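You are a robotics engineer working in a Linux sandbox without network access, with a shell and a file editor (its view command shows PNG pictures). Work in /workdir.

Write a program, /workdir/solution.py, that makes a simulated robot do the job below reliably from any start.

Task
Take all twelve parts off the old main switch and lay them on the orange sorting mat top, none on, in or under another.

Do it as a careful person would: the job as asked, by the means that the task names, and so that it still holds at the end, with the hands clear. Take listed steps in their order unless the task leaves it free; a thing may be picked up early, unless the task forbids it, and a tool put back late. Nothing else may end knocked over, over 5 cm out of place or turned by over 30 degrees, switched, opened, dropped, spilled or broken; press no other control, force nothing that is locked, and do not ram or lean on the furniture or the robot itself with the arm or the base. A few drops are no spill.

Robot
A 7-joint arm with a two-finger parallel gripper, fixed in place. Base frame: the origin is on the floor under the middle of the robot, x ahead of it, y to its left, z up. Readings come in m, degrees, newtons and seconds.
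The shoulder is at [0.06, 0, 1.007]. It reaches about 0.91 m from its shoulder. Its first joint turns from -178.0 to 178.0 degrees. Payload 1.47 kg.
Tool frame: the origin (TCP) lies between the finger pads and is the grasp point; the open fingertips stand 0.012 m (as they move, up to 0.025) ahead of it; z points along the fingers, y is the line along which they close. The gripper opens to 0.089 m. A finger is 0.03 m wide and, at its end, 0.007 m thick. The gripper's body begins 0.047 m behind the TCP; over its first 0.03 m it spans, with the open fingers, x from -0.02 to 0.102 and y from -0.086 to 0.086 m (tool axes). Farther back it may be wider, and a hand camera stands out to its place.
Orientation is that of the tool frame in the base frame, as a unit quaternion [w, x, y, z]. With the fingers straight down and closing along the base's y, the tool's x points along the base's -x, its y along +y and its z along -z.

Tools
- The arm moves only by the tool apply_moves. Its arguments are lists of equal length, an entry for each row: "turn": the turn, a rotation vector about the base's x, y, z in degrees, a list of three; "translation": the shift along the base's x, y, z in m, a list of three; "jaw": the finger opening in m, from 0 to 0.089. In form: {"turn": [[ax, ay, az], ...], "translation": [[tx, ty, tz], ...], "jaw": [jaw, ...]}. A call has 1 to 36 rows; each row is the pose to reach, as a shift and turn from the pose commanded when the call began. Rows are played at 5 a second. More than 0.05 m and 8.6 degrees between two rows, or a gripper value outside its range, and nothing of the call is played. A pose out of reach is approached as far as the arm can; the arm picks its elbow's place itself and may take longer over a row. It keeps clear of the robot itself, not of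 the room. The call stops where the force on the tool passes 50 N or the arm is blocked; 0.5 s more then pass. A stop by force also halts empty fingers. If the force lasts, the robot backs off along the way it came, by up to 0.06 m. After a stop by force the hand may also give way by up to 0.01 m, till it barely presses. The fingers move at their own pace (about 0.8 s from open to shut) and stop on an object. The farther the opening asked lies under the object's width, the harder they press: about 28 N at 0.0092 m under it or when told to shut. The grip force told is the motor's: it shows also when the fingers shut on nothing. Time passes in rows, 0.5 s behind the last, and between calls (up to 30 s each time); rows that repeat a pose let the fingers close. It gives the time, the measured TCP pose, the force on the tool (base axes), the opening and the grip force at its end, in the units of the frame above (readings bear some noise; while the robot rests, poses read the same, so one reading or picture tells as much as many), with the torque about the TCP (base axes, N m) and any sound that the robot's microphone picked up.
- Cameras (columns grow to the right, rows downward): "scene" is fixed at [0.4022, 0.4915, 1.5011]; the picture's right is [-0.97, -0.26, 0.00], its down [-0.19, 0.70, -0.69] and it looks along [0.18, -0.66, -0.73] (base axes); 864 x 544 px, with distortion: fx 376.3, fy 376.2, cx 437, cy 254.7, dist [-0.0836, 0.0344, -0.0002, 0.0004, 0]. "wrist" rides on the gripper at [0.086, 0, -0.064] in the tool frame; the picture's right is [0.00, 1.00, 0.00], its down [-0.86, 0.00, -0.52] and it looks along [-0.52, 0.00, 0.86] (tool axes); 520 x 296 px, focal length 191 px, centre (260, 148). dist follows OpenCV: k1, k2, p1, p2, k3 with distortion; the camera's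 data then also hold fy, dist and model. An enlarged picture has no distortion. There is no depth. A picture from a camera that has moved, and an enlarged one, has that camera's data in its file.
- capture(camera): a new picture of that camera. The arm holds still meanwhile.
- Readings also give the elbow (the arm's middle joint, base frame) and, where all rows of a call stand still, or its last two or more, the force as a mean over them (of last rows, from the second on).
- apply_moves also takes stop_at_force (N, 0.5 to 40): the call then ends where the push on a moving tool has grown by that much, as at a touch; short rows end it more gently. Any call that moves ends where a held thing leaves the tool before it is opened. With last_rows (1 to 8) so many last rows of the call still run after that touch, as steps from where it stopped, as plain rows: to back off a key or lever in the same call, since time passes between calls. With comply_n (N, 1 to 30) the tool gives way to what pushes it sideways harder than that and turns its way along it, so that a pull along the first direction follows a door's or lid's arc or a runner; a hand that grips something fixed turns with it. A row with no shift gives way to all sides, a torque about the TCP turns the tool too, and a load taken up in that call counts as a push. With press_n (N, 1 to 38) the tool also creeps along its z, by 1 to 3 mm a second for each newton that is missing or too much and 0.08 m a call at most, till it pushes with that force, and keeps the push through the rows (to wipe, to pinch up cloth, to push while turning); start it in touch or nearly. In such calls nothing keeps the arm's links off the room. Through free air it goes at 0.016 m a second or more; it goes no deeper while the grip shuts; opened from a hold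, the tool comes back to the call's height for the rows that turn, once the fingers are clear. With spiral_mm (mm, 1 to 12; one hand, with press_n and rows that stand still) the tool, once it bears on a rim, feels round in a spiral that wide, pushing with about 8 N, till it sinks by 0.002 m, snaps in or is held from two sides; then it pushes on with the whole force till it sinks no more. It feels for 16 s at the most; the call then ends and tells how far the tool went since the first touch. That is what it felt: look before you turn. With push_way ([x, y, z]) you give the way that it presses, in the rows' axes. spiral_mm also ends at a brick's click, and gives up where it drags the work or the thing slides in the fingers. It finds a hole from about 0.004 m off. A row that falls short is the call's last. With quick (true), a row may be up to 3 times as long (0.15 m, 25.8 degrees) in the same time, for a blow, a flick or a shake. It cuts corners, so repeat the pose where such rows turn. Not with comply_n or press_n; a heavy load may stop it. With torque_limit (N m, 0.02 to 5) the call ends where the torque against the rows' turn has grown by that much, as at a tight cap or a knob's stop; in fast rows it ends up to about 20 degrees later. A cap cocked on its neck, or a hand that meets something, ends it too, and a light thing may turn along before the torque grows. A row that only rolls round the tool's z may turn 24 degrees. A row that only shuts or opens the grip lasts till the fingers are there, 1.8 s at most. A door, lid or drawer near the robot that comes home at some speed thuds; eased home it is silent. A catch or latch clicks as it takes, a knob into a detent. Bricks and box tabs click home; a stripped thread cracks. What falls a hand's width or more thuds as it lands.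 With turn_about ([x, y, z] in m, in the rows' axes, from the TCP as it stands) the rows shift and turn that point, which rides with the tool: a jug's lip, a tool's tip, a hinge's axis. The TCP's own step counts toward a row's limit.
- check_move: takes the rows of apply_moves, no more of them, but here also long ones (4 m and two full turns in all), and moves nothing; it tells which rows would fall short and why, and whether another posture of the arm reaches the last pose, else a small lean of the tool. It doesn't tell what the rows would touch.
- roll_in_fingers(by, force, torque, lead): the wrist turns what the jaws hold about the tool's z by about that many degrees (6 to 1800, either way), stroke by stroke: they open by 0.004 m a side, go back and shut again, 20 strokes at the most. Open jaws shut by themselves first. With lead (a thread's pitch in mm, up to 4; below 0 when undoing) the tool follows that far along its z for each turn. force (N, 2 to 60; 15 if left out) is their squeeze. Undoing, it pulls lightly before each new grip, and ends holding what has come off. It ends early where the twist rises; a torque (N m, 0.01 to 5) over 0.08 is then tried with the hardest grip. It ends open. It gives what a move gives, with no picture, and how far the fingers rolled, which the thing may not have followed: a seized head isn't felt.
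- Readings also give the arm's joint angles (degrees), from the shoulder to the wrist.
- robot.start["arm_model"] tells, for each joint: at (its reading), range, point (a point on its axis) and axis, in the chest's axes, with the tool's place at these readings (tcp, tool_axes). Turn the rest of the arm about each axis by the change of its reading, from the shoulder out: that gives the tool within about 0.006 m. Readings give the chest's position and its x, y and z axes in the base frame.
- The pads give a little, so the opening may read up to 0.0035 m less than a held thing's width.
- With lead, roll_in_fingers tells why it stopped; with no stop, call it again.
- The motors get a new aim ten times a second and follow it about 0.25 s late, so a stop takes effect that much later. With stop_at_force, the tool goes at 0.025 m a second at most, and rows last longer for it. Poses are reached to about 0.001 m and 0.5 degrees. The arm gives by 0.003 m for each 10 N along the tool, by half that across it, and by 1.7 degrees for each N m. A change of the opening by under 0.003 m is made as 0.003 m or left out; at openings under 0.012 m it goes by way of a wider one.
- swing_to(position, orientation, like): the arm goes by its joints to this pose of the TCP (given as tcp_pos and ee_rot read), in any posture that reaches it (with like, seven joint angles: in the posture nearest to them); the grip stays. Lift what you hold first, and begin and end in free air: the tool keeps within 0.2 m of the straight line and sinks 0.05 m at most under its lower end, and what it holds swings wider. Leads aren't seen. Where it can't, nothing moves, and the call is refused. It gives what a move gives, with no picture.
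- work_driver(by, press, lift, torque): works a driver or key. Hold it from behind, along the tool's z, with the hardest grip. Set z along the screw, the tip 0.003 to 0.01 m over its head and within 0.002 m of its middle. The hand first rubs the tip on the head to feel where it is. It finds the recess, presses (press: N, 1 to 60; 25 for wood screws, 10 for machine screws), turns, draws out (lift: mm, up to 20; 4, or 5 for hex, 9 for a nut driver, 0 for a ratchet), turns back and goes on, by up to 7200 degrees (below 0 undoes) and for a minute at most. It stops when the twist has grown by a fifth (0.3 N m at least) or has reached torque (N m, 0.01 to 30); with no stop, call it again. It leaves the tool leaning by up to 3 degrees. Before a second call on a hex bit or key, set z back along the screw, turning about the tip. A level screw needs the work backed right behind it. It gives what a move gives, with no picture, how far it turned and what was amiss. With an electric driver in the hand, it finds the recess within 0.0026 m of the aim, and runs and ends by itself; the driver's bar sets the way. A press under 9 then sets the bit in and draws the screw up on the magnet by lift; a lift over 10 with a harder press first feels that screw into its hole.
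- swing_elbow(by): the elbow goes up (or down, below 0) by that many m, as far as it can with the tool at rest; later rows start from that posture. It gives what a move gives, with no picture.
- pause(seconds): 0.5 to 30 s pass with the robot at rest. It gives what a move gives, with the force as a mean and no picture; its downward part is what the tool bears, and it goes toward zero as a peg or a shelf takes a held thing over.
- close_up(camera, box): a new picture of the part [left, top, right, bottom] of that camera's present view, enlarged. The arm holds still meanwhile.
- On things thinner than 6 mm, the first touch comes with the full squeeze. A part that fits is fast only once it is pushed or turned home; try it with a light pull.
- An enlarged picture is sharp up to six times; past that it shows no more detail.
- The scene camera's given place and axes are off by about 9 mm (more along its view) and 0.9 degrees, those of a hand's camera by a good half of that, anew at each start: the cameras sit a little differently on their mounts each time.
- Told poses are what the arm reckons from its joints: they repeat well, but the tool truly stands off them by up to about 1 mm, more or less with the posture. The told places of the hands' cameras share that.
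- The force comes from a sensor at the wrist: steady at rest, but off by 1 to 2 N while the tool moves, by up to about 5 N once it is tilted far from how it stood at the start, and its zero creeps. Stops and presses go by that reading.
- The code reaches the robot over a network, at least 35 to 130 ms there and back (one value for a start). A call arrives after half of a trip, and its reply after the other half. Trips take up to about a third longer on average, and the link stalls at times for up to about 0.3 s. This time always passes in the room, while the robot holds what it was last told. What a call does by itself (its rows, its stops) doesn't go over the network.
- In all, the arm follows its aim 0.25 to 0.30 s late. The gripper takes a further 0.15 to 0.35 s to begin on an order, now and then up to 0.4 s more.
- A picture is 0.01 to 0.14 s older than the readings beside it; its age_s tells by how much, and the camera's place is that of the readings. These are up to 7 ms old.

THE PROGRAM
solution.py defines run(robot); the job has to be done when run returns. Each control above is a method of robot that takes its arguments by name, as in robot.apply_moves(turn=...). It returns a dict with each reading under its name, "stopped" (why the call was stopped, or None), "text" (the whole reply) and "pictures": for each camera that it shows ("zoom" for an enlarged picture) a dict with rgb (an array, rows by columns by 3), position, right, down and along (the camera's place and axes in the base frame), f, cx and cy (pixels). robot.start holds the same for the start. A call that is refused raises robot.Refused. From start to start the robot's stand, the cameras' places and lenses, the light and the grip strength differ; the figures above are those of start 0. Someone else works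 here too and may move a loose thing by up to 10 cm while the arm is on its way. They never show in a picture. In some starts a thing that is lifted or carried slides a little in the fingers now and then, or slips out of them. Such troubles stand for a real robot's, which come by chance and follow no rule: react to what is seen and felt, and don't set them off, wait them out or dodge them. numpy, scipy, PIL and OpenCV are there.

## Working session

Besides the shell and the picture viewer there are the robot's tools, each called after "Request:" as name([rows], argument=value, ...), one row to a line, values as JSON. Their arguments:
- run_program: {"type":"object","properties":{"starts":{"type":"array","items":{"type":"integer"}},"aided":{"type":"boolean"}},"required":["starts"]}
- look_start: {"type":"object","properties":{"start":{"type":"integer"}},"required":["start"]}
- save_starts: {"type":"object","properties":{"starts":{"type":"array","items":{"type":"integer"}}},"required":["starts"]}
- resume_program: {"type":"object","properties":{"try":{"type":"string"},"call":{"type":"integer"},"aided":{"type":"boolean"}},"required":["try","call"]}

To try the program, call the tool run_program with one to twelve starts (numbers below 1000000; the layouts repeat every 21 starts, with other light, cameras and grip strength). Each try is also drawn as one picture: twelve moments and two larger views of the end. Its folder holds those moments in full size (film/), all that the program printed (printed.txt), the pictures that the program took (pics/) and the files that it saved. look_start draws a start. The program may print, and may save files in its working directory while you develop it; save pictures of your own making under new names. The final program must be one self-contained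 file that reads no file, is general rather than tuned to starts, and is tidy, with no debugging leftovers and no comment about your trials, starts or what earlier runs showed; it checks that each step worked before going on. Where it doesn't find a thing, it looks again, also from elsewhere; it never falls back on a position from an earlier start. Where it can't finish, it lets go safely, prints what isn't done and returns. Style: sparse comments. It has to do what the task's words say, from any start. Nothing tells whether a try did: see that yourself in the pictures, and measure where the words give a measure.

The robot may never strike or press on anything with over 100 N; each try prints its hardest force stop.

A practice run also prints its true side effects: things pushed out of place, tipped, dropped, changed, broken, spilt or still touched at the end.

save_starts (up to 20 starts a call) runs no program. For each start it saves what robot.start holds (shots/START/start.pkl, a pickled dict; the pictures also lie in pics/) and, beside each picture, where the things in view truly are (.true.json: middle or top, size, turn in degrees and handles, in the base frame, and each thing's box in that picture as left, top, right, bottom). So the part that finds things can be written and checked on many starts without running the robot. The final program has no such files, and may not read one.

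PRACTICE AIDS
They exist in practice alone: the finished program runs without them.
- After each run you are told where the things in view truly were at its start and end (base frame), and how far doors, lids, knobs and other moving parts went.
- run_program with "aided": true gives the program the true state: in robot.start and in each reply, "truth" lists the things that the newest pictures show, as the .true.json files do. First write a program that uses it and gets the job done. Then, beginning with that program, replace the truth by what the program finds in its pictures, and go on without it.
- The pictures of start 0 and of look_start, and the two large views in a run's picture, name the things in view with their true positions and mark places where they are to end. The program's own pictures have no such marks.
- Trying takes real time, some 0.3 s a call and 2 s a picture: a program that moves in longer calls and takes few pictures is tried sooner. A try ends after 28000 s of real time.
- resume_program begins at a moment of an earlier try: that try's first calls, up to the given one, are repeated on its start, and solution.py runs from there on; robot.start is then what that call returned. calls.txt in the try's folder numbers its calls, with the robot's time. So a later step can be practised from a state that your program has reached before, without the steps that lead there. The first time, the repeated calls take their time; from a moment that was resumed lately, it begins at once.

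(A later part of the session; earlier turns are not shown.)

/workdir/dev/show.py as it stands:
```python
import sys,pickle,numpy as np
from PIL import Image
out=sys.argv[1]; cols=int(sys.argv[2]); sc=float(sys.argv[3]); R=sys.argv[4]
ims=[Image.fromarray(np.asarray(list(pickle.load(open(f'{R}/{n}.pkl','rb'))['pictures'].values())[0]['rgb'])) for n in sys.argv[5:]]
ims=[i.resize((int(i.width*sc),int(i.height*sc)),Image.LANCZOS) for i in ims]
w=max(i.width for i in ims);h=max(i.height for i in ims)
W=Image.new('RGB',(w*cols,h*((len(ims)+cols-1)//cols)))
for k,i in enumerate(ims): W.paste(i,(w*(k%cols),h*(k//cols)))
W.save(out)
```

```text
truly, at the start (base frame, m): orange sorting mat top top [0.565, -0.285, 0.754], turned -90.0 degrees; steel strap middle [0.58, 0.0, 0.81], turned -90.0 degrees; brass terminal middle [0.553, 0.03, 0.781], turned -90.0 degrees; brass terminal middle [0.553, 0.0, 0.781], turned -90.0 degrees; brass terminal middle [0.553, -0.03, 0.781], turned -90.0 degrees; brass terminal middle [0.607, 0.03, 0.781], turned -90.0 degrees; brass terminal middle [0.607, 0.0, 0.781], turned -90.0 degrees; brass terminal middle [0.607, -0.03, 0.781], turned -90.0 degrees; copper bridge middle [0.58, 0.03, 0.788], turned -90.0 degrees; copper bridge middle [0.58, 0.0, 0.788], turned -90.0 degrees; copper bridge middle [0.58, -0.03, 0.788], turned -90.0 degrees; strap screw middle [0.58, 0.053, 0.808], turned -90.0 degrees; strap screw middle [0.58, -0.053, 0.808], turned -90.0 degrees; yellow cross screwdriver middle [0.583, 0.176, 0.862], turned -109.0 degrees
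truly, at the end (base frame, m): orange sorting mat top top [0.565, -0.285, 0.754], turned -90.0 degrees; steel strap middle [0.58, 0.0, 0.81], turned -90.0 degrees; brass terminal middle [0.553, 0.03, 0.781], turned -90.0 degrees; brass terminal middle [0.553, 0.0, 0.781], turned -90.0 degrees; brass terminal middle [0.553, -0.03, 0.781], turned -90.0 degrees; brass terminal middle [0.607, 0.03, 0.781], turned -90.0 degrees; brass terminal middle [0.607, 0.0, 0.781], turned -90.0 degrees; brass terminal middle [0.607, -0.03, 0.781], turned -90.0 degrees; copper bridge middle [0.58, 0.03, 0.788], turned -90.0 degrees; copper bridge middle [0.58, 0.0, 0.788], turned -90.0 degrees; copper bridge middle [0.58, -0.03, 0.788], turned -90.0 degrees; strap screw middle [0.58, 0.053, 0.808], turned -90.0 degrees; strap screw middle [0.58, -0.053, 0.808], turned -90.0 degrees
go [0.4235 0.0635 1.08  ] -> [0.4231, 0.0639, 1.0802] [0.0, 1.0, -0.002, -0.001] F [-0.1, 0.2, -0.1] w 0.0888 0.1 stop None t 5.2 [42.2, -24.0, -25.6, 119.1, -10.2, 83.0, 20.1]
go [0.6 0.  1.1] -> [0.6001, -0.0005, 1.1001] [-0.001, 0.991, 0.0, 0.13] F [-0.5, 0.4, 0.0] w 0.0888 0.0 stop None t 7.2 [37.5, -0.1, -37.6, 99.8, 0.1, 65.3, -0.1]
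go [0.5211 0.     1.0164] -> [0.5209, 0.0005, 1.016] [-0.001, 0.985, 0.003, 0.175] F [-0.7, 0.5, 0.2] w 0.0888 0.1 stop None t 8.8 [37.6, -21.2, -34.3, 132.9, -17.9, 45.7, 13.1]
go [0.5751 0.028  0.9741] -> [0.5752, 0.0278, 0.9744] [0.059, 0.762, -0.642, 0.066] F [-0.1, 0.2, 0.3] w 0.0888 0.1 stop None t 12.1 [31.2, 9.2, -25.6, 106.2, -6.8, 65.3, 89.0]
go [0.4945 0.     0.8874] -> [0.4945, 0.0001, 0.8873] [0.001, 0.954, 0.0, 0.298] F [-1.2, 0.9, 0.2] w 0.0888 0.0 stop None t 15.4 [23.1, -11.2, -34.8, 155.7, -61.3, -1.1, 48.5]
go [0.5798 0.     0.9212] -> [0.58, -0.0001, 0.9208] [0.0, 0.998, 0.0, -0.068] F [0.2, 0.1, -0.1] w 0.0888 0.0 stop None t 17.7 [46.1, 28.2, -55.5, 99.5, 22.8, 73.4, -16.1]
go [ 0.5751 -0.028   0.9741] -> [0.575, -0.0281, 0.9748] [-0.058, 0.764, 0.64, 0.065] F [0.1, -0.1, -0.1] w 0.0888 0.3 stop None t 21.0 [35.7, 11.8, -46.6, 105.6, 20.0, 68.0, -98.1]
go [0.6033 0.2003 1.0098] -> [0.6034, 0.2007, 1.0098] [0.001, 0.924, 0.383, 0.002] F [-0.1, 0.2, 0.0] w 0.0888 0.0 stop None t 23.3 [52.9, 25.6, -42.7, 83.0, 17.4, 77.9, -35.6]
go [0.6033 0.1597 1.0098] -> [0.603, 0.159, 1.0098] [-0.001, 0.924, -0.382, 0.0] F [-0.1, 0.2, 0.0] w 0.0888 0.0 stop None t 26.8 [62.2, 29.0, -60.4, 86.4, 25.5, 79.3, 45.1]
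go [0.5272 0.18   1.0384] -> [0.5275, 0.1805, 1.038] [-0.001, 0.982, 0.002, 0.189] F [-0.6, 0.3, 0.1] w 0.0888 0.2 stop None t 29.4 [89.4, -20.7, -58.0, 121.5, -35.2, 54.7, 47.0]
go [ 0.5    -0.285   1.0688] -> [0.4999, -0.285, 1.0688] [0.003, 0.99, -0.001, 0.142] F [-0.3, 0.3, 0.2] w 0.0888 0.1 stop None t 32.9 [67.1, -50.8, -72.1, 103.7, -47.8, 78.4, -0.8]

start 5: the program ran to its end; ended at 36 s after 30 calls; force stops 0; side effects: none; picture: runs/008_start5/film.png
truly, at the start (base frame, m): orange sorting mat top top [0.665, -0.285, 0.754], turned -90.0 degrees; steel strap middle [0.68, 0.0, 0.81], turned -90.0 degrees; brass terminal middle [0.653, 0.03, 0.781], turned -90.0 degrees; brass terminal middle [0.653, 0.0, 0.781], turned -90.0 degrees; brass terminal middle [0.653, -0.03, 0.781], turned -90.0 degrees; brass terminal middle [0.707, 0.03, 0.781], turned -90.0 degrees; brass terminal middle [0.707, 0.0, 0.781], turned -90.0 degrees; brass terminal middle [0.707, -0.03, 0.781], turned -90.0 degrees; copper bridge middle [0.68, 0.03, 0.788], turned -90.0 degrees; copper bridge middle [0.68, 0.0, 0.788], turned -90.0 degrees; copper bridge middle [0.68, -0.03, 0.788], turned -90.0 degrees; strap screw middle [0.68, 0.053, 0.808], turned -90.0 degrees
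truly, at the end (base frame, m): orange sorting mat top top [0.665, -0.285, 0.754], turned -90.0 degrees; steel strap middle [0.68, 0.0, 0.81], turned -90.0 degrees; brass terminal middle [0.653, 0.03, 0.781], turned -90.0 degrees; brass terminal middle [0.653, 0.0, 0.781], turned -90.0 degrees; brass terminal middle [0.653, -0.03, 0.781], turned -90.0 degrees; brass terminal middle [0.707, 0.03, 0.781], turned -90.0 degrees; brass terminal middle [0.707, 0.0, 0.781], turned -90.0 degrees; brass terminal middle [0.707, -0.03, 0.781], turned -90.0 degrees; copper bridge middle [0.68, 0.03, 0.788], turned -90.0 degrees; copper bridge middle [0.68, 0.0, 0.788], turned -90.0 degrees; copper bridge middle [0.68, -0.03, 0.788], turned -90.0 degrees; strap screw middle [0.68, 0.053, 0.808], turned -90.0 degrees; strap screw middle [0.68, -0.053, 0.808], turned -90.0 degrees
go [ 0.2603 -0.2929  1.08  ] -> [0.2603, -0.2924, 1.0798] [0.0, 1.0, 0.0, 0.001] F [0.3, 0.3, -0.3] w 0.0888 0.0 stop None t 5.2 [-21.6, -27.5, -26.1, 121.5, -11.8, 83.6, -43.9]
go [0.6 0.  1.1] -> [0.5998, 0.0001, 1.0998] [0.0, 0.992, -0.003, 0.13] F [0.0, 0.1, -0.5] w 0.0888 0.1 stop None t 8.6 [-3.5, -0.1, 3.5, 99.8, 0.0, 65.4, 0.3]
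go [0.6211 0.     1.0164] -> [0.6212, -0.0009, 1.0164] [-0.002, 0.985, 0.002, 0.173] F [-0.1, 0.0, -0.4] w 0.0888 0.0 stop None t 10.3 [-3.5, 2.0, 3.3, 113.1, 0.3, 45.0, -0.6]
go [0.6751 0.028  0.9741] -> [0.6749, 0.0285, 0.9748] [0.059, 0.763, -0.64, 0.065] F [0.2, 0.0, -0.5] w 0.0888 0.1 stop None t 13.8 [8.3, 28.7, -2.8, 77.5, -9.0, 73.6, 88.3]
go [0.5945 0.     0.8874] -> [0.5947, -0.0002, 0.8867] [-0.002, 0.954, 0.0, 0.301] F [0.1, 0.1, -0.5] w 0.0888 0.2 stop None t 17.2 [-12.6, 6.0, 10.6, 141.6, -10.7, -2.6, 8.5]
go [0.6798 0.     0.9212] -> [0.6798, -0.0002, 0.9215] [-0.001, 0.998, 0.001, -0.07] F [-0.2, 0.2, -0.4] w 0.0888 0.0 stop None t 19.6 [-10.0, 40.9, 16.3, 66.2, -10.2, 82.3, 5.1]
go [ 0.6751 -0.028   0.9741] -> [0.6753, -0.028, 0.9738] [-0.052, 0.765, 0.638, 0.068] F [0.2, -0.1, -0.2] w 0.0888 0.2 stop None t 23.0 [-29.9, 31.5, 33.0, 78.9, -7.3, 72.0, -78.7]
go [0.7033 0.2003 1.0098] -> [0.7025, 0.2007, 1.0094] [-0.003, 0.923, 0.385, 0.0] F [0.1, 0.0, -0.6] w 0.0888 0.0 stop None t 25.5 [11.1, 54.4, 21.9, 29.6, -17.4, 97.7, -23.4]
go [0.7033 0.1597 1.0098] -> [0.7039, 0.1596, 1.0105] [0.0, 0.923, -0.384, -0.003] F [0.0, 0.0, -0.5] w 0.0888 0.2 stop None t 29.1 [10.0, 46.4, 9.2, 42.4, -6.5, 91.7, 61.4]
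go [0.6272 0.18   1.0384] -> [0.6269, 0.1798, 1.0384] [0.0, 0.981, 0.0, 0.192] F [-0.1, 0.2, -0.6] w 0.0888 0.1 stop None t 31.8 [0.4, 7.6, 20.6, 103.8, -13.6, 48.9, 27.5]
go [ 0.6    -0.285   1.0688] -> [0.6001, -0.285, 1.0687] [-0.002, 0.99, 0.002, 0.14] F [0.1, 0.2, -0.3] w 0.0888 0.1 stop None t 35.4 [-27.9, 15.1, -3.4, 85.7, 10.2, 65.9, -34.3]

start 6: the program ran to its end; ended at 33 s after 30 calls; force stops 0; side effects: none; picture: runs/008_start6/film.png
truly, at the start (base frame, m): orange sorting mat top top [0.665, -0.235, 0.754], turned -90.0 degrees; steel strap middle [0.68, 0.05, 0.81], turned -90.0 degrees; brass terminal middle [0.653, 0.08, 0.781], turned -90.0 degrees; brass terminal middle [0.653, 0.05, 0.781], turned -90.0 degrees; brass terminal middle [0.653, 0.02, 0.781], turned -90.0 degrees; brass terminal middle [0.707, 0.08, 0.781], turned -90.0 degrees; brass terminal middle [0.707, 0.05, 0.781], turned -90.0 degrees; brass terminal middle [0.707, 0.02, 0.781], turned -90.0 degrees; copper bridge middle [0.68, 0.08, 0.788], turned -90.0 degrees; copper bridge middle [0.68, 0.05, 0.788], turned -90.0 degrees; copper bridge middle [0.68, 0.02, 0.788], turned -90.0 degrees; yellow cross screwdriver middle [0.683, 0.226, 0.862], turned -109.0 degrees
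truly, at the end (base frame, m): orange sorting mat top top [0.665, -0.235, 0.754], turned -90.0 degrees; steel strap middle [0.68, 0.05, 0.81], turned -90.0 degrees; brass terminal middle [0.653, 0.08, 0.781], turned -90.0 degrees; brass terminal middle [0.653, 0.05, 0.781], turned -90.0 degrees; brass terminal middle [0.653, 0.02, 0.781], turned -90.0 degrees; brass terminal middle [0.707, 0.08, 0.781], turned -90.0 degrees; brass terminal middle [0.707, 0.05, 0.781], turned -90.0 degrees; brass terminal middle [0.707, 0.02, 0.781], turned -90.0 degrees; copper bridge middle [0.68, 0.08, 0.788], turned -90.0 degrees; copper bridge middle [0.68, 0.05, 0.788], turned -90.0 degrees; copper bridge middle [0.68, 0.02, 0.788], turned -90.0 degrees; strap screw middle [0.68, 0.103, 0.808], turned -90.0 degrees; strap screw middle [0.68, -0.003, 0.808], turned -90.0 degrees
go [ 0.4618 -0.0131  1.08  ] -> [0.4621, -0.0128, 1.0802] [-0.001, 1.0, -0.001, -0.001] F [0.2, -0.5, -0.2] w 0.0888 0.1 stop None t 5.2 [42.5, -19.3, -37.1, 113.4, -11.4, 82.4, 8.8]
go [0.6 0.  1.1] -> [0.5996, -0.0001, 1.0997] [-0.001, 0.991, 0.0, 0.13] F [0.3, -0.6, -0.3] w 0.0888 0.1 stop None t 7.0 [42.0, -0.3, -42.0, 100.0, -0.1, 65.2, 0.0]
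go [0.6211 0.05   1.0164] -> [0.6212, 0.0502, 1.0167] [0.002, 0.985, -0.001, 0.173] F [0.0, -0.6, -0.2] w 0.0888 0.0 stop None t 8.7 [43.5, 3.1, -38.4, 112.5, -0.2, 45.2, 5.7]
go [0.6751 0.078  0.9741] -> [0.6748, 0.0784, 0.9738] [0.058, 0.763, -0.64, 0.068] F [0.2, -0.5, -0.1] w 0.0888 0.1 stop None t 12.0 [40.9, 37.2, -44.6, 75.0, 15.3, 75.8, 79.3]
go [0.5945 0.05   0.8874] -> [0.5948, 0.0495, 0.8881] [-0.001, 0.954, 0.001, 0.301] F [-0.1, -0.3, -0.1] w 0.0888 0.0 stop None t 15.4 [37.8, 7.1, -32.4, 141.1, -3.7, -1.9, 10.4]
go [0.6798 0.05   0.9212] -> [0.6797, 0.0503, 0.9204] [-0.002, 0.997, 0.001, -0.072] F [0.0, -0.2, -0.4] w 0.0888 0.1 stop None t 17.8 [16.1, 42.2, -19.6, 64.8, 13.3, 83.3, -2.2]
go [0.6751 0.022  0.9741] -> [0.6756, 0.0218, 0.9743] [-0.054, 0.763, 0.64, 0.069] F [0.2, -0.1, -0.2] w 0.0888 0.0 stop None t 21.1 [2.0, 27.5, -4.7, 79.7, 12.7, 71.6, -86.0]
go [0.7033 0.2503 1.0098] -> [0.6997, 0.2312, 1.0067] [-0.004, 0.914, 0.406, 0.008] F [-0.1, -0.5, -0.3] w 0.0888 0.1 stop None t 23.3 [20.8, 56.7, -5.1, 24.7, 4.9, 97.8, -29.2]
go [0.7033 0.2097 1.0098] -> [0.7026, 0.2096, 1.0098] [-0.002, 0.924, -0.383, 0.001] F [0.0, -0.1, -0.4] w 0.0888 0.0 stop None t 26.9 [21.0, 56.6, -13.0, 24.6, 11.1, 99.1, 60.5]
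go [0.6272 0.23   1.0384] -> [0.6278, 0.23, 1.0384] [-0.002, 0.982, 0.0, 0.189] F [0.0, -0.3, -0.1] w 0.0888 0.1 stop None t 29.5 [31.7, 11.2, -7.7, 98.4, -9.3, 50.8, 29.0]
go [ 0.6    -0.235   1.0688] -> [0.6002, -0.2351, 1.0689] [0.003, 0.99, 0.0, 0.143] F [0.4, 0.0, 0.1] w 0.0888 0.0 stop None t 33.1 [-0.7, 10.9, -28.2, 92.9, 14.0, 63.4, -32.6]

start 7: the program ran to its end; ended at 32 s after 30 calls; force stops 0; side effects: none; picture: runs/008_start7/film.png
truly, at the start (base frame, m): orange sorting mat top top [0.715, -0.285, 0.754], turned -90.0 degrees; steel strap middle [0.73, 0.0, 0.81], turned -90.0 degrees; brass terminal middle [0.703, 0.03, 0.781], turned -90.0 degrees; brass terminal middle [0.703, 0.0, 0.781], turned -90.0 degrees; brass terminal middle [0.703, -0.03, 0.781], turned -90.0 degrees; brass terminal middle [0.757, 0.03, 0.781], turned -90.0 degrees; brass terminal middle [0.757, 0.0, 0.781], turned -90.0 degrees; brass terminal middle [0.757, -0.03, 0.781], turned -90.0 degrees; copper bridge middle [0.73, 0.03, 0.788], turned -90.0 degrees; copper bridge middle [0.73, 0.0, 0.788], turned -90.0 degrees; copper bridge middle [0.73, -0.03, 0.788], turned -90.0 degrees; strap screw middle [0.73, 0.053, 0.808], turned -90.0 degrees; strap screw middle [0.73, -0.053, 0.808], turned -90.0 degrees
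truly, at the end (base frame, m): orange sorting mat top top [0.715, -0.285, 0.754], turned -90.0 degrees; steel strap middle [0.73, 0.0, 0.81], turned -90.0 degrees; brass terminal middle [0.703, 0.03, 0.781], turned -90.0 degrees; brass terminal middle [0.703, 0.0, 0.781], turned -90.0 degrees; brass terminal middle [0.703, -0.03, 0.781], turned -90.0 degrees; brass terminal middle [0.757, 0.03, 0.781], turned -90.0 degrees; brass terminal middle [0.757, 0.0, 0.781], turned -90.0 degrees; brass terminal middle [0.757, -0.03, 0.781], turned -90.0 degrees; copper bridge middle [0.73, 0.03, 0.788], turned -90.0 degrees; copper bridge middle [0.73, 0.0, 0.788], turned -90.0 degrees; copper bridge middle [0.73, -0.03, 0.788], turned -90.0 degrees; strap screw middle [0.73, 0.053, 0.808], turned -90.0 degrees; strap screw middle [0.73, -0.053, 0.808], turned -90.0 degrees
go [ 0.4258 -0.2726  1.08  ] -> [0.4256, -0.2721, 1.0802] [-0.001, 1.0, 0.0, 0.001] F [-0.3, -0.2, -0.1] w 0.0888 0.0 stop None t 5.3 [-31.0, -4.5, -5.5, 103.4, -0.3, 81.1, -36.4]
go [0.6 0.  1.1] -> [0.5999, -0.0003, 1.1] [0.001, 0.992, -0.001, 0.129] F [-0.5, 0.5, 0.1] w 0.0888 0.1 stop None t 8.1 [-13.5, 0.0, 13.6, 99.6, -0.2, 65.5, 0.2]
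go [0.6711 0.     1.0164] -> [0.6717, 0.0004, 1.0162] [-0.001, 0.985, 0.001, 0.173] F [-0.1, 0.3, 0.4] w 0.0888 0.1 stop None t 9.7 [-12.2, 11.9, 13.3, 101.2, -3.6, 47.4, 2.2]
go [0.7251 0.028  0.9741] -> [0.7243, 0.0276, 0.974] [0.057, 0.763, -0.64, 0.067] F [0.1, -0.1, -0.1] w 0.0888 0.0 stop None t 13.0 [4.2, 42.1, 3.2, 56.2, -12.4, 81.4, 88.4]
go [0.6445 0.     0.8874] -> [0.645, 0.0002, 0.8877] [0.002, 0.953, 0.0, 0.302] F [-0.1, 0.8, 0.6] w 0.0888 0.1 stop None t 16.3 [-16.3, 14.1, 12.9, 129.9, -27.8, 1.3, 22.8]
go [0.7298 0.     0.9212] -> [0.7278, -0.0009, 0.9204] [-0.001, 0.998, -0.001, -0.069] F [-0.4, -0.3, -0.3] w 0.0888 0.0 stop None t 19.2 [-2.8, 64.3, 12.4, 24.3, -10.7, 99.8, 2.4]
go [ 0.7251 -0.028   0.9741] -> [0.7274, -0.0274, 0.9745] [-0.054, 0.763, 0.641, 0.066] F [0.0, 0.2, 0.0] w 0.0888 0.0 stop None t 22.6 [-21.0, 45.6, 29.7, 55.0, -11.2, 81.6, -78.2]
go [0.7533 0.2003 1.0098] -> [0.7417, 0.1088, 0.9952] [-0.024, 0.87, 0.492, 0.028] F [-0.4, -0.1, -0.2] w 0.0888 0.1 stop None t 24.6 [3.9, 58.0, 16.1, 25.5, -10.1, 95.3, -47.7]
go [0.7533 0.1597 1.0098] -> [0.7415, 0.1179, 0.9969] [-0.02, 0.938, 0.345, 0.025] F [-0.5, 0.0, -0.1] w 0.0888 0.0 stop None t 25.9 [7.2, 56.8, 6.2, 26.7, -2.5, 94.2, -30.1]
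go [0.6772 0.18   1.0384] -> [0.6772, 0.1801, 1.0387] [0.0, 0.982, 0.002, 0.191] F [-0.5, 0.8, 0.5] w 0.0888 0.0 stop None t 28.2 [21.6, 16.6, -4.0, 91.3, -7.1, 51.3, 21.2]
go [ 0.65   -0.285   1.0688] -> [0.6503, -0.2858, 1.0685] [0.003, 0.99, -0.001, 0.14] F [-0.4, 0.7, 0.2] w 0.0888 0.1 stop None t 31.7 [-17.0, 25.8, -15.9, 71.4, 15.6, 70.1, -34.0]

start 8: the program ran to its end; ended at 35 s after 30 calls; force stops 0; side effects: none; picture: runs/008_start8/film.png
truly, at the start (base frame, m): orange sorting mat top top [0.565, -0.185, 0.754], turned -90.0 degrees; steel strap middle [0.58, 0.1, 0.81], turned -90.0 degrees; brass terminal middle [0.553, 0.13, 0.781], turned -90.0 degrees; brass terminal middle [0.553, 0.1, 0.781], turned -90.0 degrees; brass terminal middle [0.553, 0.07, 0.781], turned -90.0 degrees; brass terminal middle [0.607, 0.13, 0.781], turned -90.0 degrees; brass terminal middle [0.607, 0.1, 0.781], turned -90.0 degrees; brass terminal middle [0.607, 0.07, 0.781], turned -90.0 degrees; copper bridge middle [0.58, 0.13, 0.788], turned -90.0 degrees; copper bridge middle [0.58, 0.1, 0.788], turned -90.0 degrees; copper bridge middle [0.58, 0.07, 0.788], turned -90.0 degrees; strap screw middle [0.58, 0.153, 0.808], turned -90.0 degrees; strap screw middle [0.58, 0.047, 0.808], turned -90.0 degrees; yellow cross screwdriver middle [0.583, 0.276, 0.862], turned -109.0 degrees
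truly, at the end (base frame, m): orange sorting mat top top [0.565, -0.185, 0.754], turned -90.0 degrees; steel strap middle [0.58, 0.1, 0.81], turned -90.0 degrees; brass terminal middle [0.553, 0.13, 0.781], turned -90.0 degrees; brass terminal middle [0.553, 0.1, 0.781], turned -90.0 degrees; brass terminal middle [0.553, 0.07, 0.781], turned -90.0 degrees; brass terminal middle [0.607, 0.13, 0.781], turned -90.0 degrees; brass terminal middle [0.607, 0.1, 0.781], turned -90.0 degrees; brass terminal middle [0.607, 0.07, 0.781], turned -90.0 degrees; copper bridge middle [0.58, 0.13, 0.788], turned -90.0 degrees; copper bridge middle [0.58, 0.1, 0.788], turned -90.0 degrees; copper bridge middle [0.58, 0.07, 0.788], turned -90.0 degrees; strap screw middle [0.58, 0.153, 0.808], turned -90.0 degrees; strap screw middle [0.58, 0.047, 0.808], turned -90.0 degrees
go [ 0.4573 -0.0761  1.08  ] -> [0.4575, -0.076, 1.0798] [0.002, 1.0, 0.003, -0.001] F [0.2, 0.3, 0.1] w 0.0888 0.1 stop None t 5.2 [-61.1, -20.3, 41.8, 112.9, 13.2, 82.7, -23.1]
go [0.6 0.  1.1] -> [0.6005, 0.0, 1.1002] [-0.002, 0.992, -0.004, 0.13] F [-0.2, 0.4, 0.2] w 0.0888 0.1 stop None t 7.2 [-60.6, 0.3, 60.6, 99.5, -0.1, 65.5, 0.5]
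go [0.5211 0.1    1.0164] -> [0.5201, 0.1003, 1.0165] [-0.001, 0.985, -0.001, 0.175] F [-0.2, 0.0, 0.4] w 0.0888 0.0 stop None t 9.2 [-47.7, -27.7, 54.8, 129.9, 26.6, 48.7, -6.6]
go [0.5751 0.128  0.9741] -> [0.5751, 0.1282, 0.9736] [0.057, 0.764, -0.64, 0.064] F [-0.2, 0.6, 0.0] w 0.0888 0.1 stop None t 12.6 [-99.2, -41.1, 97.1, 98.7, 32.0, 75.9, 72.4]
go [0.4945 0.1    0.8874] -> [0.4952, 0.0993, 0.8874] [-0.002, 0.953, 0.0, 0.302] F [-0.5, -0.2, 0.4] w 0.0888 0.1 stop None t 16.1 [-38.0, -14.9, 60.7, 157.4, 28.1, -2.6, -2.8]
go [0.5798 0.1    0.9212] -> [0.5801, 0.1001, 0.9214] [0.002, 0.997, 0.0, -0.072] F [0.0, 0.5, 0.0] w 0.0888 0.1 stop None t 18.7 [-124.4, -31.2, 123.7, 96.2, 26.4, 75.9, -7.3]
go [0.5751 0.072  0.9741] -> [0.5747, 0.072, 0.9741] [-0.057, 0.763, 0.64, 0.069] F [0.2, 0.1, 0.1] w 0.0888 0.0 stop None t 22.3 [-130.2, -10.9, 130.8, 107.5, 20.2, 64.6, -87.3]
go [0.6033 0.3003 1.0098] -> [0.6036, 0.3008, 1.0096] [-0.002, 0.924, 0.383, -0.004] F [-0.1, 0.3, 0.3] w 0.0888 0.0 stop None t 24.8 [-123.4, -38.3, 134.1, 66.2, 26.7, 86.0, -29.7]
go [0.6033 0.2597 1.0098] -> [0.6029, 0.2594, 1.0101] [0.001, 0.925, -0.381, 0.001] F [0.0, 0.1, 0.0] w 0.0888 0.0 stop None t 28.5 [-115.1, -39.2, 118.5, 73.9, 33.6, 85.7, 51.8]
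go [0.5272 0.28   1.0384] -> [0.5269, 0.2795, 1.0384] [0.001, 0.981, 0.001, 0.192] F [0.0, -0.1, 0.0] w 0.0888 0.1 stop None t 31.2 [-51.4, -9.8, 82.6, 112.9, -2.8, 49.6, 34.1]
go [ 0.5    -0.185   1.0688] -> [0.5005, -0.1847, 1.0689] [-0.001, 0.991, -0.002, 0.137] F [-0.1, 0.1, 0.2] w 0.0888 0.0 stop None t 34.8 [-42.9, -12.2, 15.6, 117.0, 11.9, 61.1, -31.6]

start 9: the program ran to its end; ended at 33 s after 30 calls; force stops 0; side effects: none; picture: runs/008_start9/film.png
truly, at the start (base frame, m): orange sorting mat top top [0.615, -0.235, 0.754], turned -90.0 degrees; steel strap middle [0.63, 0.05, 0.81], turned -90.0 degrees; brass terminal middle [0.603, 0.08, 0.781], turned -90.0 degrees; brass terminal middle [0.603, 0.05, 0.781], turned -90.0 degrees; brass terminal middle [0.603, 0.02, 0.781], turned -90.0 degrees; brass terminal middle [0.657, 0.08, 0.781], turned -90.0 degrees; brass terminal middle [0.657, 0.05, 0.781], turned -90.0 degrees; brass terminal middle [0.657, 0.02, 0.781], turned -90.0 degrees; copper bridge middle [0.63, 0.08, 0.788], turned -90.0 degrees; copper bridge middle [0.63, 0.05, 0.788], turned -90.0 degrees; copper bridge middle [0.63, 0.02, 0.788], turned -90.0 degrees; strap screw middle [0.63, 0.103, 0.808], turned -90.0 degrees; strap screw middle [0.63, -0.003, 0.808], turned -90.0 degrees; yellow cross screwdriver middle [0.633, 0.226, 0.862], turned -109.0 degrees
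truly, at the end (base frame, m): orange sorting mat top top [0.615, -0.235, 0.754], turned -90.0 degrees; steel strap middle [0.63, 0.05, 0.81], turned -90.0 degrees; brass terminal middle [0.603, 0.08, 0.781], turned -90.0 degrees; brass terminal middle [0.603, 0.05, 0.781], turned -90.0 degrees; brass terminal middle [0.603, 0.02, 0.781], turned -90.0 degrees; brass terminal middle [0.657, 0.08, 0.781], turned -90.0 degrees; brass terminal middle [0.657, 0.05, 0.781], turned -90.0 degrees; brass terminal middle [0.657, 0.02, 0.781], turned -90.0 degrees; copper bridge middle [0.63, 0.08, 0.788], turned -90.0 degrees; copper bridge middle [0.63, 0.05, 0.788], turned -90.0 degrees; copper bridge middle [0.63, 0.02, 0.788], turned -90.0 degrees; strap screw middle [0.63, 0.103, 0.808], turned -90.0 degrees; strap screw middle [0.63, -0.003, 0.808], turned -90.0 degrees
go [0.373  0.1187 1.08  ] -> [0.3731, 0.1188, 1.0809] [-0.001, 1.0, 0.0, 0.0] F [-0.1, -0.1, -0.2] w 0.0888 0.1 stop None t 5.2 [28.3, -28.0, -5.8, 124.6, -2.7, 83.4, 23.5]
go [0.6 0.  1.1] -> [0.6002, -0.0001, 1.0995] [0.002, 0.992, 0.002, 0.13] F [0.1, -0.2, 0.0] w 0.0888 0.1 stop None t 7.6 [20.0, 0.0, -19.9, 99.7, -0.3, 65.3, 0.0]
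go [0.5711 0.05   1.0164] -> [0.5707, 0.0503, 1.0158] [-0.001, 0.985, -0.001, 0.174] F [0.2, -0.3, 0.1] w 0.0888 0.1 stop None t 9.2 [22.3, -7.3, -15.4, 123.3, -6.1, 43.9, 10.4]
go [0.6251 0.078  0.9741] -> [0.6253, 0.078, 0.9749] [0.057, 0.762, -0.642, 0.066] F [-0.3, 0.0, 0.2] w 0.0888 0.1 stop None t 12.4 [26.1, 20.3, -17.3, 90.9, -4.4, 69.9, 91.5]
go [0.5445 0.05   0.8874] -> [0.5449, 0.0497, 0.8876] [0.001, 0.954, 0.001, 0.301] F [0.4, -0.3, 0.1] w 0.0888 0.0 stop None t 15.7 [19.5, -1.2, -21.3, 146.6, -53.4, -0.7, 51.6]
go [0.6298 0.05   0.9212] -> [0.6294, 0.0508, 0.9205] [0.0, 0.998, 0.0, -0.069] F [-0.3, -0.3, -0.3] w 0.0888 0.0 stop None t 18.2 [18.7, 29.4, -18.1, 84.9, 9.4, 75.2, -0.9]
go [0.6251 0.022  0.9741] -> [0.625, 0.0215, 0.9747] [-0.055, 0.764, 0.64, 0.064] F [-0.1, 0.1, 0.0] w 0.0888 0.2 stop None t 21.4 [4.0, 17.1, -6.4, 94.7, 12.4, 67.6, -86.6]
go [0.6533 0.2503 1.0098] -> [0.6525, 0.2499, 1.0096] [-0.001, 0.923, 0.384, 0.002] F [-0.1, -0.2, -0.1] w 0.0888 0.1 stop None t 23.7 [27.1, 37.2, -7.5, 58.0, 4.6, 84.8, -24.4]
go [0.6533 0.2097 1.0098] -> [0.6545, 0.2102, 1.0098] [-0.001, 0.923, -0.384, 0.0] F [0.0, 0.0, 0.0] w 0.0888 0.1 stop None t 27.2 [32.6, 34.7, -21.3, 63.9, 12.1, 83.4, 58.6]
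go [0.5772 0.23   1.0384] -> [0.5764, 0.2301, 1.0377] [0.001, 0.982, 0.002, 0.191] F [0.5, -0.2, 0.1] w 0.0888 0.1 stop None t 29.6 [44.7, 2.4, -17.8, 109.5, -12.2, 49.2, 33.3]
go [ 0.55   -0.235   1.0688] -> [0.5503, -0.2352, 1.0695] [0.0, 0.99, 0.0, 0.14] F [0.1, -0.1, 0.2] w 0.0888 0.2 stop None t 33.1 [25.5, 2.0, -54.9, 103.2, 10.7, 61.9, -33.1]

start 10: the program ran to its end; ended at 32 s after 30 calls; force stops 0; side effects: none; picture: runs/008_start10/film.png
truly, at the start (base frame, m): orange sorting mat top top [0.715, -0.235, 0.754], turned -90.0 degrees; steel strap middle [0.73, 0.05, 0.81], turned -90.0 degrees; brass terminal middle [0.703, 0.08, 0.781], turned -90.0 degrees; brass terminal middle [0.703, 0.05, 0.781], turned -90.0 degrees; brass terminal middle [0.703, 0.02, 0.781], turned -90.0 degrees; brass terminal middle [0.757, 0.08, 0.781], turned -90.0 degrees; brass terminal middle [0.757, 0.05, 0.781], turned -90.0 degrees; brass terminal middle [0.757, 0.02, 0.781], turned -90.0 degrees; copper bridge middle [0.73, 0.08, 0.788], turned -90.0 degrees; copper bridge middle [0.73, 0.05, 0.788], turned -90.0 degrees; copper bridge middle [0.73, 0.02, 0.788], turned -90.0 degrees; strap screw middle [0.73, 0.103, 0.808], turned -90.0 degrees; strap screw middle [0.73, -0.003, 0.808], turned -90.0 degrees
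truly, at the end (base frame, m): orange sorting mat top top [0.715, -0.235, 0.754], turned -90.0 degrees; steel strap middle [0.73, 0.05, 0.81], turned -90.0 degrees; brass terminal middle [0.703, 0.08, 0.781], turned -90.0 degrees; brass terminal middle [0.703, 0.05, 0.781], turned -90.0 degrees; brass terminal middle [0.703, 0.02, 0.781], turned -90.0 degrees; brass terminal middle [0.757, 0.08, 0.781], turned -90.0 degrees; brass terminal middle [0.757, 0.05, 0.781], turned -90.0 degrees; brass terminal middle [0.757, 0.02, 0.781], turned -90.0 degrees; copper bridge middle [0.73, 0.08, 0.788], turned -90.0 degrees; copper bridge middle [0.73, 0.05, 0.788], turned -90.0 degrees; copper bridge middle [0.73, 0.02, 0.788], turned -90.0 degrees; strap screw middle [0.73, 0.103, 0.808], turned -90.0 degrees; strap screw middle [0.73, -0.003, 0.808], turned -90.0 degrees
go [ 0.4325 -0.3132  1.08  ] -> [0.4327, -0.3124, 1.08] [0.002, 1.0, 0.001, 0.0] F [0.2, 0.1, 0.0] w 0.0888 0.0 stop None t 5.2 [-35.9, 1.5, -4.0, 96.6, 0.0, 81.8, -40.0]
go [0.6 0.  1.1] -> [0.6001, -0.0007, 1.1] [-0.003, 0.992, -0.001, 0.128] F [0.2, -0.4, 0.0] w 0.0888 0.0 stop None t 8.0 [-15.8, 0.2, 15.6, 99.4, 0.3, 65.7, -0.1]
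go [0.6711 0.05   1.0164] -> [0.6709, 0.0503, 1.0167] [0.0, 0.984, 0.0, 0.176] F [0.2, -0.1, -0.1] w 0.0888 0.1 stop None t 9.9 [-15.3, 12.6, 22.5, 101.0, -9.3, 47.4, 10.9]
go [0.7251 0.078  0.9741] -> [0.7252, 0.0773, 0.9736] [0.055, 0.764, -0.639, 0.067] F [0.1, -0.1, -0.1] w 0.0888 0.1 stop None t 13.2 [6.7, 44.7, 6.9, 52.0, -14.8, 83.9, 93.1]
go [0.6445 0.05   0.8874] -> [0.6441, 0.0504, 0.8878] [0.002, 0.954, -0.003, 0.3] F [-0.1, -0.3, 0.3] w 0.0888 0.1 stop None t 16.6 [-8.8, 14.3, 9.9, 127.7, -40.6, 4.3, 40.1]
go [0.7298 0.05   0.9212] -> [0.7275, 0.0499, 0.9202] [-0.003, 0.998, 0.001, -0.057] F [0.1, 0.1, 0.3] w 0.0888 0.0 stop None t 19.0 [-3.8, 59.0, 23.6, 36.0, -18.7, 93.9, 9.8]
go [0.7251 0.022  0.9741] -> [0.7245, 0.0219, 0.974] [-0.052, 0.763, 0.64, 0.068] F [0.2, -0.1, -0.1] w 0.0888 0.1 stop None t 22.4 [-23.4, 46.0, 41.0, 59.2, -19.2, 79.9, -70.2]
go [0.7533 0.2503 1.0098] -> [0.7388, 0.147, 0.9933] [-0.024, 0.861, 0.507, 0.033] F [0.6, 0.1, -0.2] w 0.0888 0.0 stop None t 24.3 [5.8, 62.2, 30.1, 19.3, -23.1, 97.7, -44.9]
go [0.7533 0.2097 1.0098] -> [0.7388, 0.1551, 0.9947] [-0.021, 0.92, 0.39, 0.032] F [0.3, 0.0, -0.1] w 0.0888 0.1 stop None t 25.8 [7.4, 58.7, 19.4, 24.8, -13.8, 94.3, -30.2]
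go [0.6772 0.23   1.0384] -> [0.6777, 0.2296, 1.0385] [-0.002, 0.981, -0.001, 0.192] F [0.2, 0.0, 0.1] w 0.0888 0.1 stop None t 28.4 [10.3, 20.9, 15.4, 85.8, -17.3, 54.5, 31.6]
go [ 0.65   -0.235   1.0688] -> [0.6496, -0.235, 1.069] [0.001, 0.99, 0.002, 0.139] F [0.3, -0.2, -0.2] w 0.0888 0.0 stop None t 32.0 [-24.8, 19.7, 1.2, 79.5, 6.5, 66.3, -25.8]

start 11: the program ran to its end; ended at 30 s after 30 calls; force stops 0; side effects: none; picture: runs/008_start11/film.png
truly, at the start (base frame, m): orange sorting mat top top [0.715, -0.185, 0.754], turned -90.0 degrees; steel strap middle [0.73, 0.1, 0.81], turned -90.0 degrees; brass terminal middle [0.703, 0.13, 0.781], turned -90.0 degrees; brass terminal middle [0.703, 0.1, 0.781], turned -90.0 degrees; brass terminal middle [0.703, 0.07, 0.781], turned -90.0 degrees; brass terminal middle [0.757, 0.13, 0.781], turned -90.0 degrees; brass terminal middle [0.757, 0.1, 0.781], turned -90.0 degrees; brass terminal middle [0.757, 0.07, 0.781], turned -90.0 degrees; copper bridge middle [0.73, 0.13, 0.788], turned -90.0 degrees; copper bridge middle [0.73, 0.1, 0.788], turned -90.0 degrees; copper bridge middle [0.73, 0.07, 0.788], turned -90.0 degrees; strap screw middle [0.73, 0.153, 0.808], turned -90.0 degrees; strap screw middle [0.73, 0.047, 0.808], turned -90.0 degrees; yellow cross screwdriver middle [0.733, 0.276, 0.862], turned -109.0 degrees
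truly, at the end (base frame, m): orange sorting mat top top [0.715, -0.185, 0.754], turned -90.0 degrees; steel strap middle [0.73, 0.1, 0.81], turned -90.0 degrees; brass terminal middle [0.703, 0.13, 0.781], turned -90.0 degrees; brass terminal middle [0.703, 0.1, 0.781], turned -90.0 degrees; brass terminal middle [0.703, 0.07, 0.781], turned -90.0 degrees; brass terminal middle [0.757, 0.13, 0.781], turned -90.0 degrees; brass terminal middle [0.757, 0.1, 0.781], turned -90.0 degrees; brass terminal middle [0.757, 0.07, 0.781], turned -90.0 degrees; copper bridge middle [0.73, 0.13, 0.788], turned -90.0 degrees; copper bridge middle [0.73, 0.1, 0.788], turned -90.0 degrees; copper bridge middle [0.73, 0.07, 0.788], turned -90.0 degrees; strap screw middle [0.73, 0.153, 0.808], turned -90.0 degrees; strap screw middle [0.73, 0.047, 0.808], turned -90.0 degrees
go [0.4606 0.0441 1.08  ] -> [0.4606, 0.0443, 1.0801] [-0.001, 1.0, -0.004, -0.002] F [-0.1, -0.2, 0.0] w 0.0889 0.1 stop None t 5.2 [52.7, -19.5, -38.7, 113.2, -12.0, 82.6, 17.6]
go [0.6 0.  1.1] -> [0.6001, -0.0007, 1.1002] [0.002, 0.991, 0.003, 0.131] F [0.0, 0.3, -0.4] w 0.0889 0.1 stop None t 7.0 [49.5, -0.2, -49.3, 99.9, -0.4, 65.1, -0.1]
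go [0.6711 0.1    1.0164] -> [0.6712, 0.1008, 1.0161] [-0.001, 0.984, 0.001, 0.177] F [0.2, 0.5, -0.2] w 0.0889 0.1 stop None t 8.8 [51.6, 18.1, -46.9, 99.1, 13.7, 48.5, 1.1]
go [0.7251 0.128  0.9741] -> [0.7246, 0.1275, 0.9744] [0.056, 0.764, -0.64, 0.064] F [-0.3, 0.2, -0.1] w 0.0889 0.1 stop None t 12.1 [31.4, 56.3, -47.2, 41.3, 28.0, 91.4, 82.0]
go [0.6445 0.1    0.8874] -> [0.6447, 0.1007, 0.8874] [-0.001, 0.953, -0.003, 0.302] F [0.8, 0.9, -0.2] w 0.0889 0.0 stop None t 15.4 [46.5, 18.2, -34.3, 128.4, 15.5, 2.4, 1.7]
go [0.7298 0.1    0.9212] -> [0.7263, 0.0999, 0.9203] [-0.002, 0.999, 0.001, -0.054] F [-0.3, -0.5, -0.5] w 0.0889 0.1 stop None t 17.3 [15.2, 61.4, -24.8, 31.7, 22.1, 95.5, 2.4]
go [0.7251 0.072  0.9741] -> [0.7249, 0.0714, 0.9733] [-0.054, 0.764, 0.64, 0.067] F [0.2, -0.1, -0.1] w 0.0889 0.1 stop None t 20.6 [8.9, 41.2, -11.0, 58.6, 17.2, 79.1, -82.2]
go [0.7533 0.3003 1.0098] -> [0.7363, 0.1697, 0.988] [-0.03, 0.842, 0.537, 0.038] F [-0.2, -0.3, -0.6] w 0.0889 0.1 stop None t 22.0 [16.0, 57.9, -14.4, 26.9, 17.1, 93.3, -55.1]
go [0.7533 0.2597 1.0098] -> [0.7368, 0.1754, 0.9905] [-0.029, 0.876, 0.48, 0.04] F [0.1, -0.1, 0.0] w 0.0889 0.1 stop None t 23.2 [15.0, 63.1, -14.9, 16.8, 18.1, 97.3, -46.0]
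go [0.6772 0.28   1.0384] -> [0.6769, 0.2801, 1.0377] [-0.003, 0.982, -0.004, 0.189] F [0.1, 0.5, -0.2] w 0.0889 0.0 stop None t 26.0 [49.6, 27.8, -30.2, 79.0, 5.9, 56.3, 22.8]
go [ 0.65   -0.185   1.0688] -> [0.6498, -0.1854, 1.0688] [0.0, 0.99, 0.003, 0.14] F [-0.1, 0.2, -0.5] w 0.0889 0.0 stop None t 29.5 [13.8, 19.5, -40.8, 84.8, 20.8, 66.4, -30.2]

start 12: the program ran to its end; ended at 35 s after 30 calls; force stops 0; side effects: none; picture: runs/008_start12/film.png
truly, at the start (base frame, m): orange sorting mat top top [0.615, -0.335, 0.754], turned -90.0 degrees; steel strap middle [0.63, -0.05, 0.81], turned -90.0 degrees; brass terminal middle [0.603, -0.02, 0.781], turned -90.0 degrees; brass terminal middle [0.603, -0.05, 0.781], turned -90.0 degrees; brass terminal middle [0.603, -0.08, 0.781], turned -90.0 degrees; brass terminal middle [0.657, -0.02, 0.781], turned -90.0 degrees; brass terminal middle [0.657, -0.05, 0.781], turned -90.0 degrees; brass terminal middle [0.657, -0.08, 0.781], turned -90.0 degrees; copper bridge middle [0.63, -0.02, 0.788], turned -90.0 degrees; copper bridge middle [0.63, -0.05, 0.788], turned -90.0 degrees; copper bridge middle [0.63, -0.08, 0.788], turned -90.0 degrees
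truly, at the end (base frame, m): orange sorting mat top top [0.615, -0.335, 0.754], turned -90.0 degrees; steel strap middle [0.63, -0.05, 0.81], turned -90.0 degrees; brass terminal middle [0.603, -0.02, 0.781], turned -90.0 degrees; brass terminal middle [0.603, -0.05, 0.781], turned -90.0 degrees; brass terminal middle [0.603, -0.08, 0.781], turned -90.0 degrees; brass terminal middle [0.657, -0.02, 0.781], turned -90.0 degrees; brass terminal middle [0.657, -0.05, 0.781], turned -90.0 degrees; brass terminal middle [0.657, -0.08, 0.781], turned -90.0 degrees; copper bridge middle [0.63, -0.02, 0.788], turned -90.0 degrees; copper bridge middle [0.63, -0.05, 0.788], turned -90.0 degrees; copper bridge middle [0.63, -0.08, 0.788], turned -90.0 degrees; strap screw middle [0.63, 0.003, 0.808], turned -90.0 degrees; strap screw middle [0.63, -0.103, 0.808], turned -90.0 degrees
go [ 0.3993 -0.2333  1.08  ] -> [0.3995, -0.2338, 1.0798] [0.0, 1.0, 0.001, 0.001] F [0.1, -0.5, 0.1] w 0.0888 0.1 stop None t 5.2 [-21.0, -13.3, -11.9, 112.1, -2.7, 80.8, -32.2]
go [0.6 0.  1.1] -> [0.5996, 0.001, 1.1002] [0.001, 0.992, -0.002, 0.128] F [0.4, 0.3, 0.2] w 0.0888 0.0 stop None t 7.9 [-6.7, 0.1, 6.9, 99.5, -0.3, 65.8, 0.5]
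go [ 0.5711 -0.05    1.0164] -> [0.5711, -0.0504, 1.0165] [-0.001, 0.985, 0.001, 0.174] F [0.2, 0.5, 0.1] w 0.0888 0.1 stop None t 9.6 [-9.3, -7.0, 2.8, 123.2, 3.9, 43.8, -8.9]
go [ 0.6251 -0.022   0.9741] -> [0.6249, -0.022, 0.9736] [0.06, 0.763, -0.64, 0.067] F [0.1, 0.1, 0.1] w 0.0888 0.1 stop None t 13.0 [-3.1, 17.2, 5.6, 94.7, -12.9, 67.5, 87.1]
go [ 0.5445 -0.05    0.8874] -> [0.5446, -0.0504, 0.8882] [-0.003, 0.954, -0.001, 0.299] F [0.5, 0.7, 0.6] w 0.0888 0.1 stop None t 16.6 [10.0, -1.5, -8.9, 147.0, 49.5, -0.5, -48.6]
go [ 0.6298 -0.05    0.9212] -> [0.6297, -0.0498, 0.9208] [0.001, 0.998, 0.0, -0.07] F [0.2, 0.4, 0.0] w 0.0888 0.1 stop None t 19.2 [1.9, 28.7, -8.6, 84.8, 3.3, 74.8, -7.0]
go [ 0.6251 -0.078   0.9741] -> [0.6257, -0.0777, 0.9747] [-0.057, 0.763, 0.641, 0.067] F [0.3, 0.2, 0.4] w 0.0888 0.1 stop None t 22.6 [-14.5, 19.5, 3.4, 91.0, 9.6, 70.1, -94.7]
go [0.6533 0.1503 1.0098] -> [0.6533, 0.1502, 1.0092] [0.0, 0.923, 0.384, -0.001] F [0.2, 0.2, 0.3] w 0.0888 0.0 stop None t 25.0 [10.9, 28.5, 4.8, 71.6, -2.3, 80.0, -29.7]
go [0.6533 0.1097 1.0098] -> [0.6534, 0.1096, 1.0102] [-0.002, 0.924, -0.383, 0.001] F [0.3, 0.1, 0.0] w 0.0888 0.1 stop None t 28.7 [17.0, 26.3, -9.0, 75.2, 4.2, 78.7, 53.0]
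go [0.5772 0.13   1.0384] -> [0.577, 0.1303, 1.0376] [0.002, 0.981, -0.001, 0.193] F [0.5, 0.3, 0.5] w 0.0888 0.0 stop None t 31.3 [21.4, -4.9, -5.0, 118.2, -9.4, 45.6, 21.7]
go [ 0.55   -0.335   1.0688] -> [0.5498, -0.3358, 1.0694] [0.0, 0.99, 0.0, 0.139] F [0.3, 0.6, 0.7] w 0.0888 0.1 stop None t 34.9 [-4.1, 15.6, -40.0, 88.3, 22.2, 68.8, -48.1]
```

```bash
cd /workdir; ls runs; python3 dev/show.py m.png 4 0.8 runs $(ls runs | tail -12 | sed 's#$#/survey#') $(ls runs | tail -12 | sed 's#$#/s3z#'); grep -h ^go runs/*_start0/printed.txt runs/*_start3/printed.txt | cut -c1-220 | sed -E 's/F \[.*stop/stop/'
```

```text
003_start1
004_start1
005_start1
006_start1
007_start1
008_start0
008_start10
008_start11
008_start12
008_start2
008_start3
008_start4
008_start5
008_start6
008_start7
008_start8
008_start9
go [ 0.4086 -0.1957  1.08  ] -> [0.4084, -0.1958, 1.0802] [-0.001, 1.0, -0.001, 0.002] stop None t 5.2 [-16.7, -15.7, -10.8, 114.3, -2.8, 81.0, -26.6]
go [0.6 0.  1.1] -> [0.6009, 0.0008, 1.0993] [0.001, 0.992, -0.001, 0.127] stop None t 7.7 [-4.7, 0.4, 4.9, 99.2, -0.2, 65.8, 0.3]
go [0.6711 0.1    1.0164] -> [0.6706, 0.1, 1.0168] [-0.001, 0.984, 0.001, 0.176] stop None t 9.6 [2.3, 13.1, 8.9, 99.2, -7.3, 48.1, 14.3]
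go [0.7251 0.128  0.9741] -> [0.7248, 0.1274, 0.9742] [0.056, 0.763, -0.64, 0.067] stop None t 13.0 [16.1, 49.7, -4.1, 43.0, -7.0, 88.0, 93.8]
go [0.6445 0.1    0.8874] -> [0.6447, 0.0998, 0.887] [0.001, 0.954, 0.002, 0.301] stop None t 16.4 [9.4, 15.0, -2.8, 126.2, -38.6, 5.2, 44.1]
go [0.7298 0.1    0.9212] -> [0.7261, 0.1007, 0.9201] [0.0, 0.998, 0.0, -0.056] stop None t 18.9 [4.0, 61.0, 14.8, 31.0, -11.6, 95.2, 11.6]
go [0.7251 0.072  0.9741] -> [0.7252, 0.0717, 0.9737] [-0.056, 0.765, 0.638, 0.067] stop None t 22.3 [-14.5, 44.4, 32.0, 58.4, -12.6, 78.8, -68.7]
go [0.7533 0.3003 1.0098] -> [0.7364, 0.1717, 0.9895] [-0.031, 0.844, 0.534, 0.039] stop None t 23.7 [7.9, 61.3, 24.2, 21.4, -16.7, 95.6, -47.4]
go [0.7533 0.2597 1.0098] -> [0.7362, 0.1802, 0.9915] [-0.029, 0.895, 0.444, 0.038] stop None t 24.9 [9.1, 60.7, 22.0, 21.9, -15.3, 94.9, -35.1]
go [0.6772 0.28   1.0384] -> [0.6771, 0.2803, 1.0375] [0.0, 0.981, -0.001, 0.192] stop None t 27.6 [18.5, 25.4, 11.7, 78.9, -18.3, 57.5, 35.7]
go [ 0.65   -0.185   1.0688] -> [0.6501, -0.1849, 1.069] [0.001, 0.99, 0.003, 0.14] stop None t 31.2 [-17.9, 15.6, -1.5, 85.3, 6.2, 64.0, -21.6]
go [0.443  0.1615 1.08  ] -> [0.4432, 0.1614, 1.0799] [0.002, 1.0, -0.002, 0.001] stop None t 5.2 [57.6, -14.4, -30.1, 111.3, -7.4, 81.3, 29.6]
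go [0.6 0.  1.1] -> [0.5998, -0.0007, 1.0998] [-0.002, 0.992, 0.004, 0.129] stop None t 7.5 [49.2, 0.1, -49.5, 99.6, 0.4, 65.6, -0.8]
go [ 0.6711 -0.05    1.0164] -> [0.6709, -0.0495, 1.0166] [0.001, 0.985, 0.0, 0.175] stop None t 9.4 [39.9, 17.5, -50.8, 100.4, 21.0, 49.6, -18.2]
go [ 0.7251 -0.022   0.9741] -> [0.7252, -0.0218, 0.9741] [0.055, 0.763, -0.641, 0.067] stop None t 12.9 [28.2, 50.9, -53.8, 57.5, 29.8, 83.1, 66.1]
go [ 0.6445 -0.05    0.8874] -> [0.6438, -0.0501, 0.8874] [0.002, 0.954, -0.001, 0.301] stop None t 16.4 [17.9, 15.2, -18.6, 127.0, 47.0, 5.1, -44.3]
go [ 0.7298 -0.05    0.9212] -> [0.727, -0.0497, 0.9196] [0.0, 0.998, -0.001, -0.058] stop None t 18.8 [5.5, 59.7, -29.5, 36.1, 23.8, 94.5, -11.2]
go [ 0.7251 -0.078   0.9741] -> [0.7254, -0.0785, 0.9745] [-0.057, 0.763, 0.64, 0.067] stop None t 22.3 [-3.6, 45.9, -14.0, 50.3, 20.2, 85.7, -95.2]
go [0.7533 0.1503 1.0098] -> [0.7433, 0.0733, 0.9968] [-0.021, 0.88, 0.473, 0.022] stop None t 24.4 [8.1, 60.1, -17.0, 21.0, 18.2, 98.4, -54.0]
go [0.7533 0.1097 1.0098] -> [0.7436, 0.082, 1.0004] [-0.016, 0.957, 0.287, 0.021] stop None t 26.1 [9.3, 59.0, -16.3, 22.4, 16.5, 97.4, -30.0]
go [0.6772 0.13   1.0384] -> [0.6775, 0.1298, 1.038] [0.0, 0.981, -0.001, 0.192] stop None t 28.5 [40.3, 15.8, -30.8, 95.4, 4.5, 49.4, 9.9]
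go [ 0.65   -0.335   1.0688] -> [0.6495, -0.3351, 1.0685] [0.001, 0.991, 0.001, 0.136] stop None t 32.2 [-12.2, 36.2, -35.3, 59.1, 30.5, 78.3, -43.1]
```

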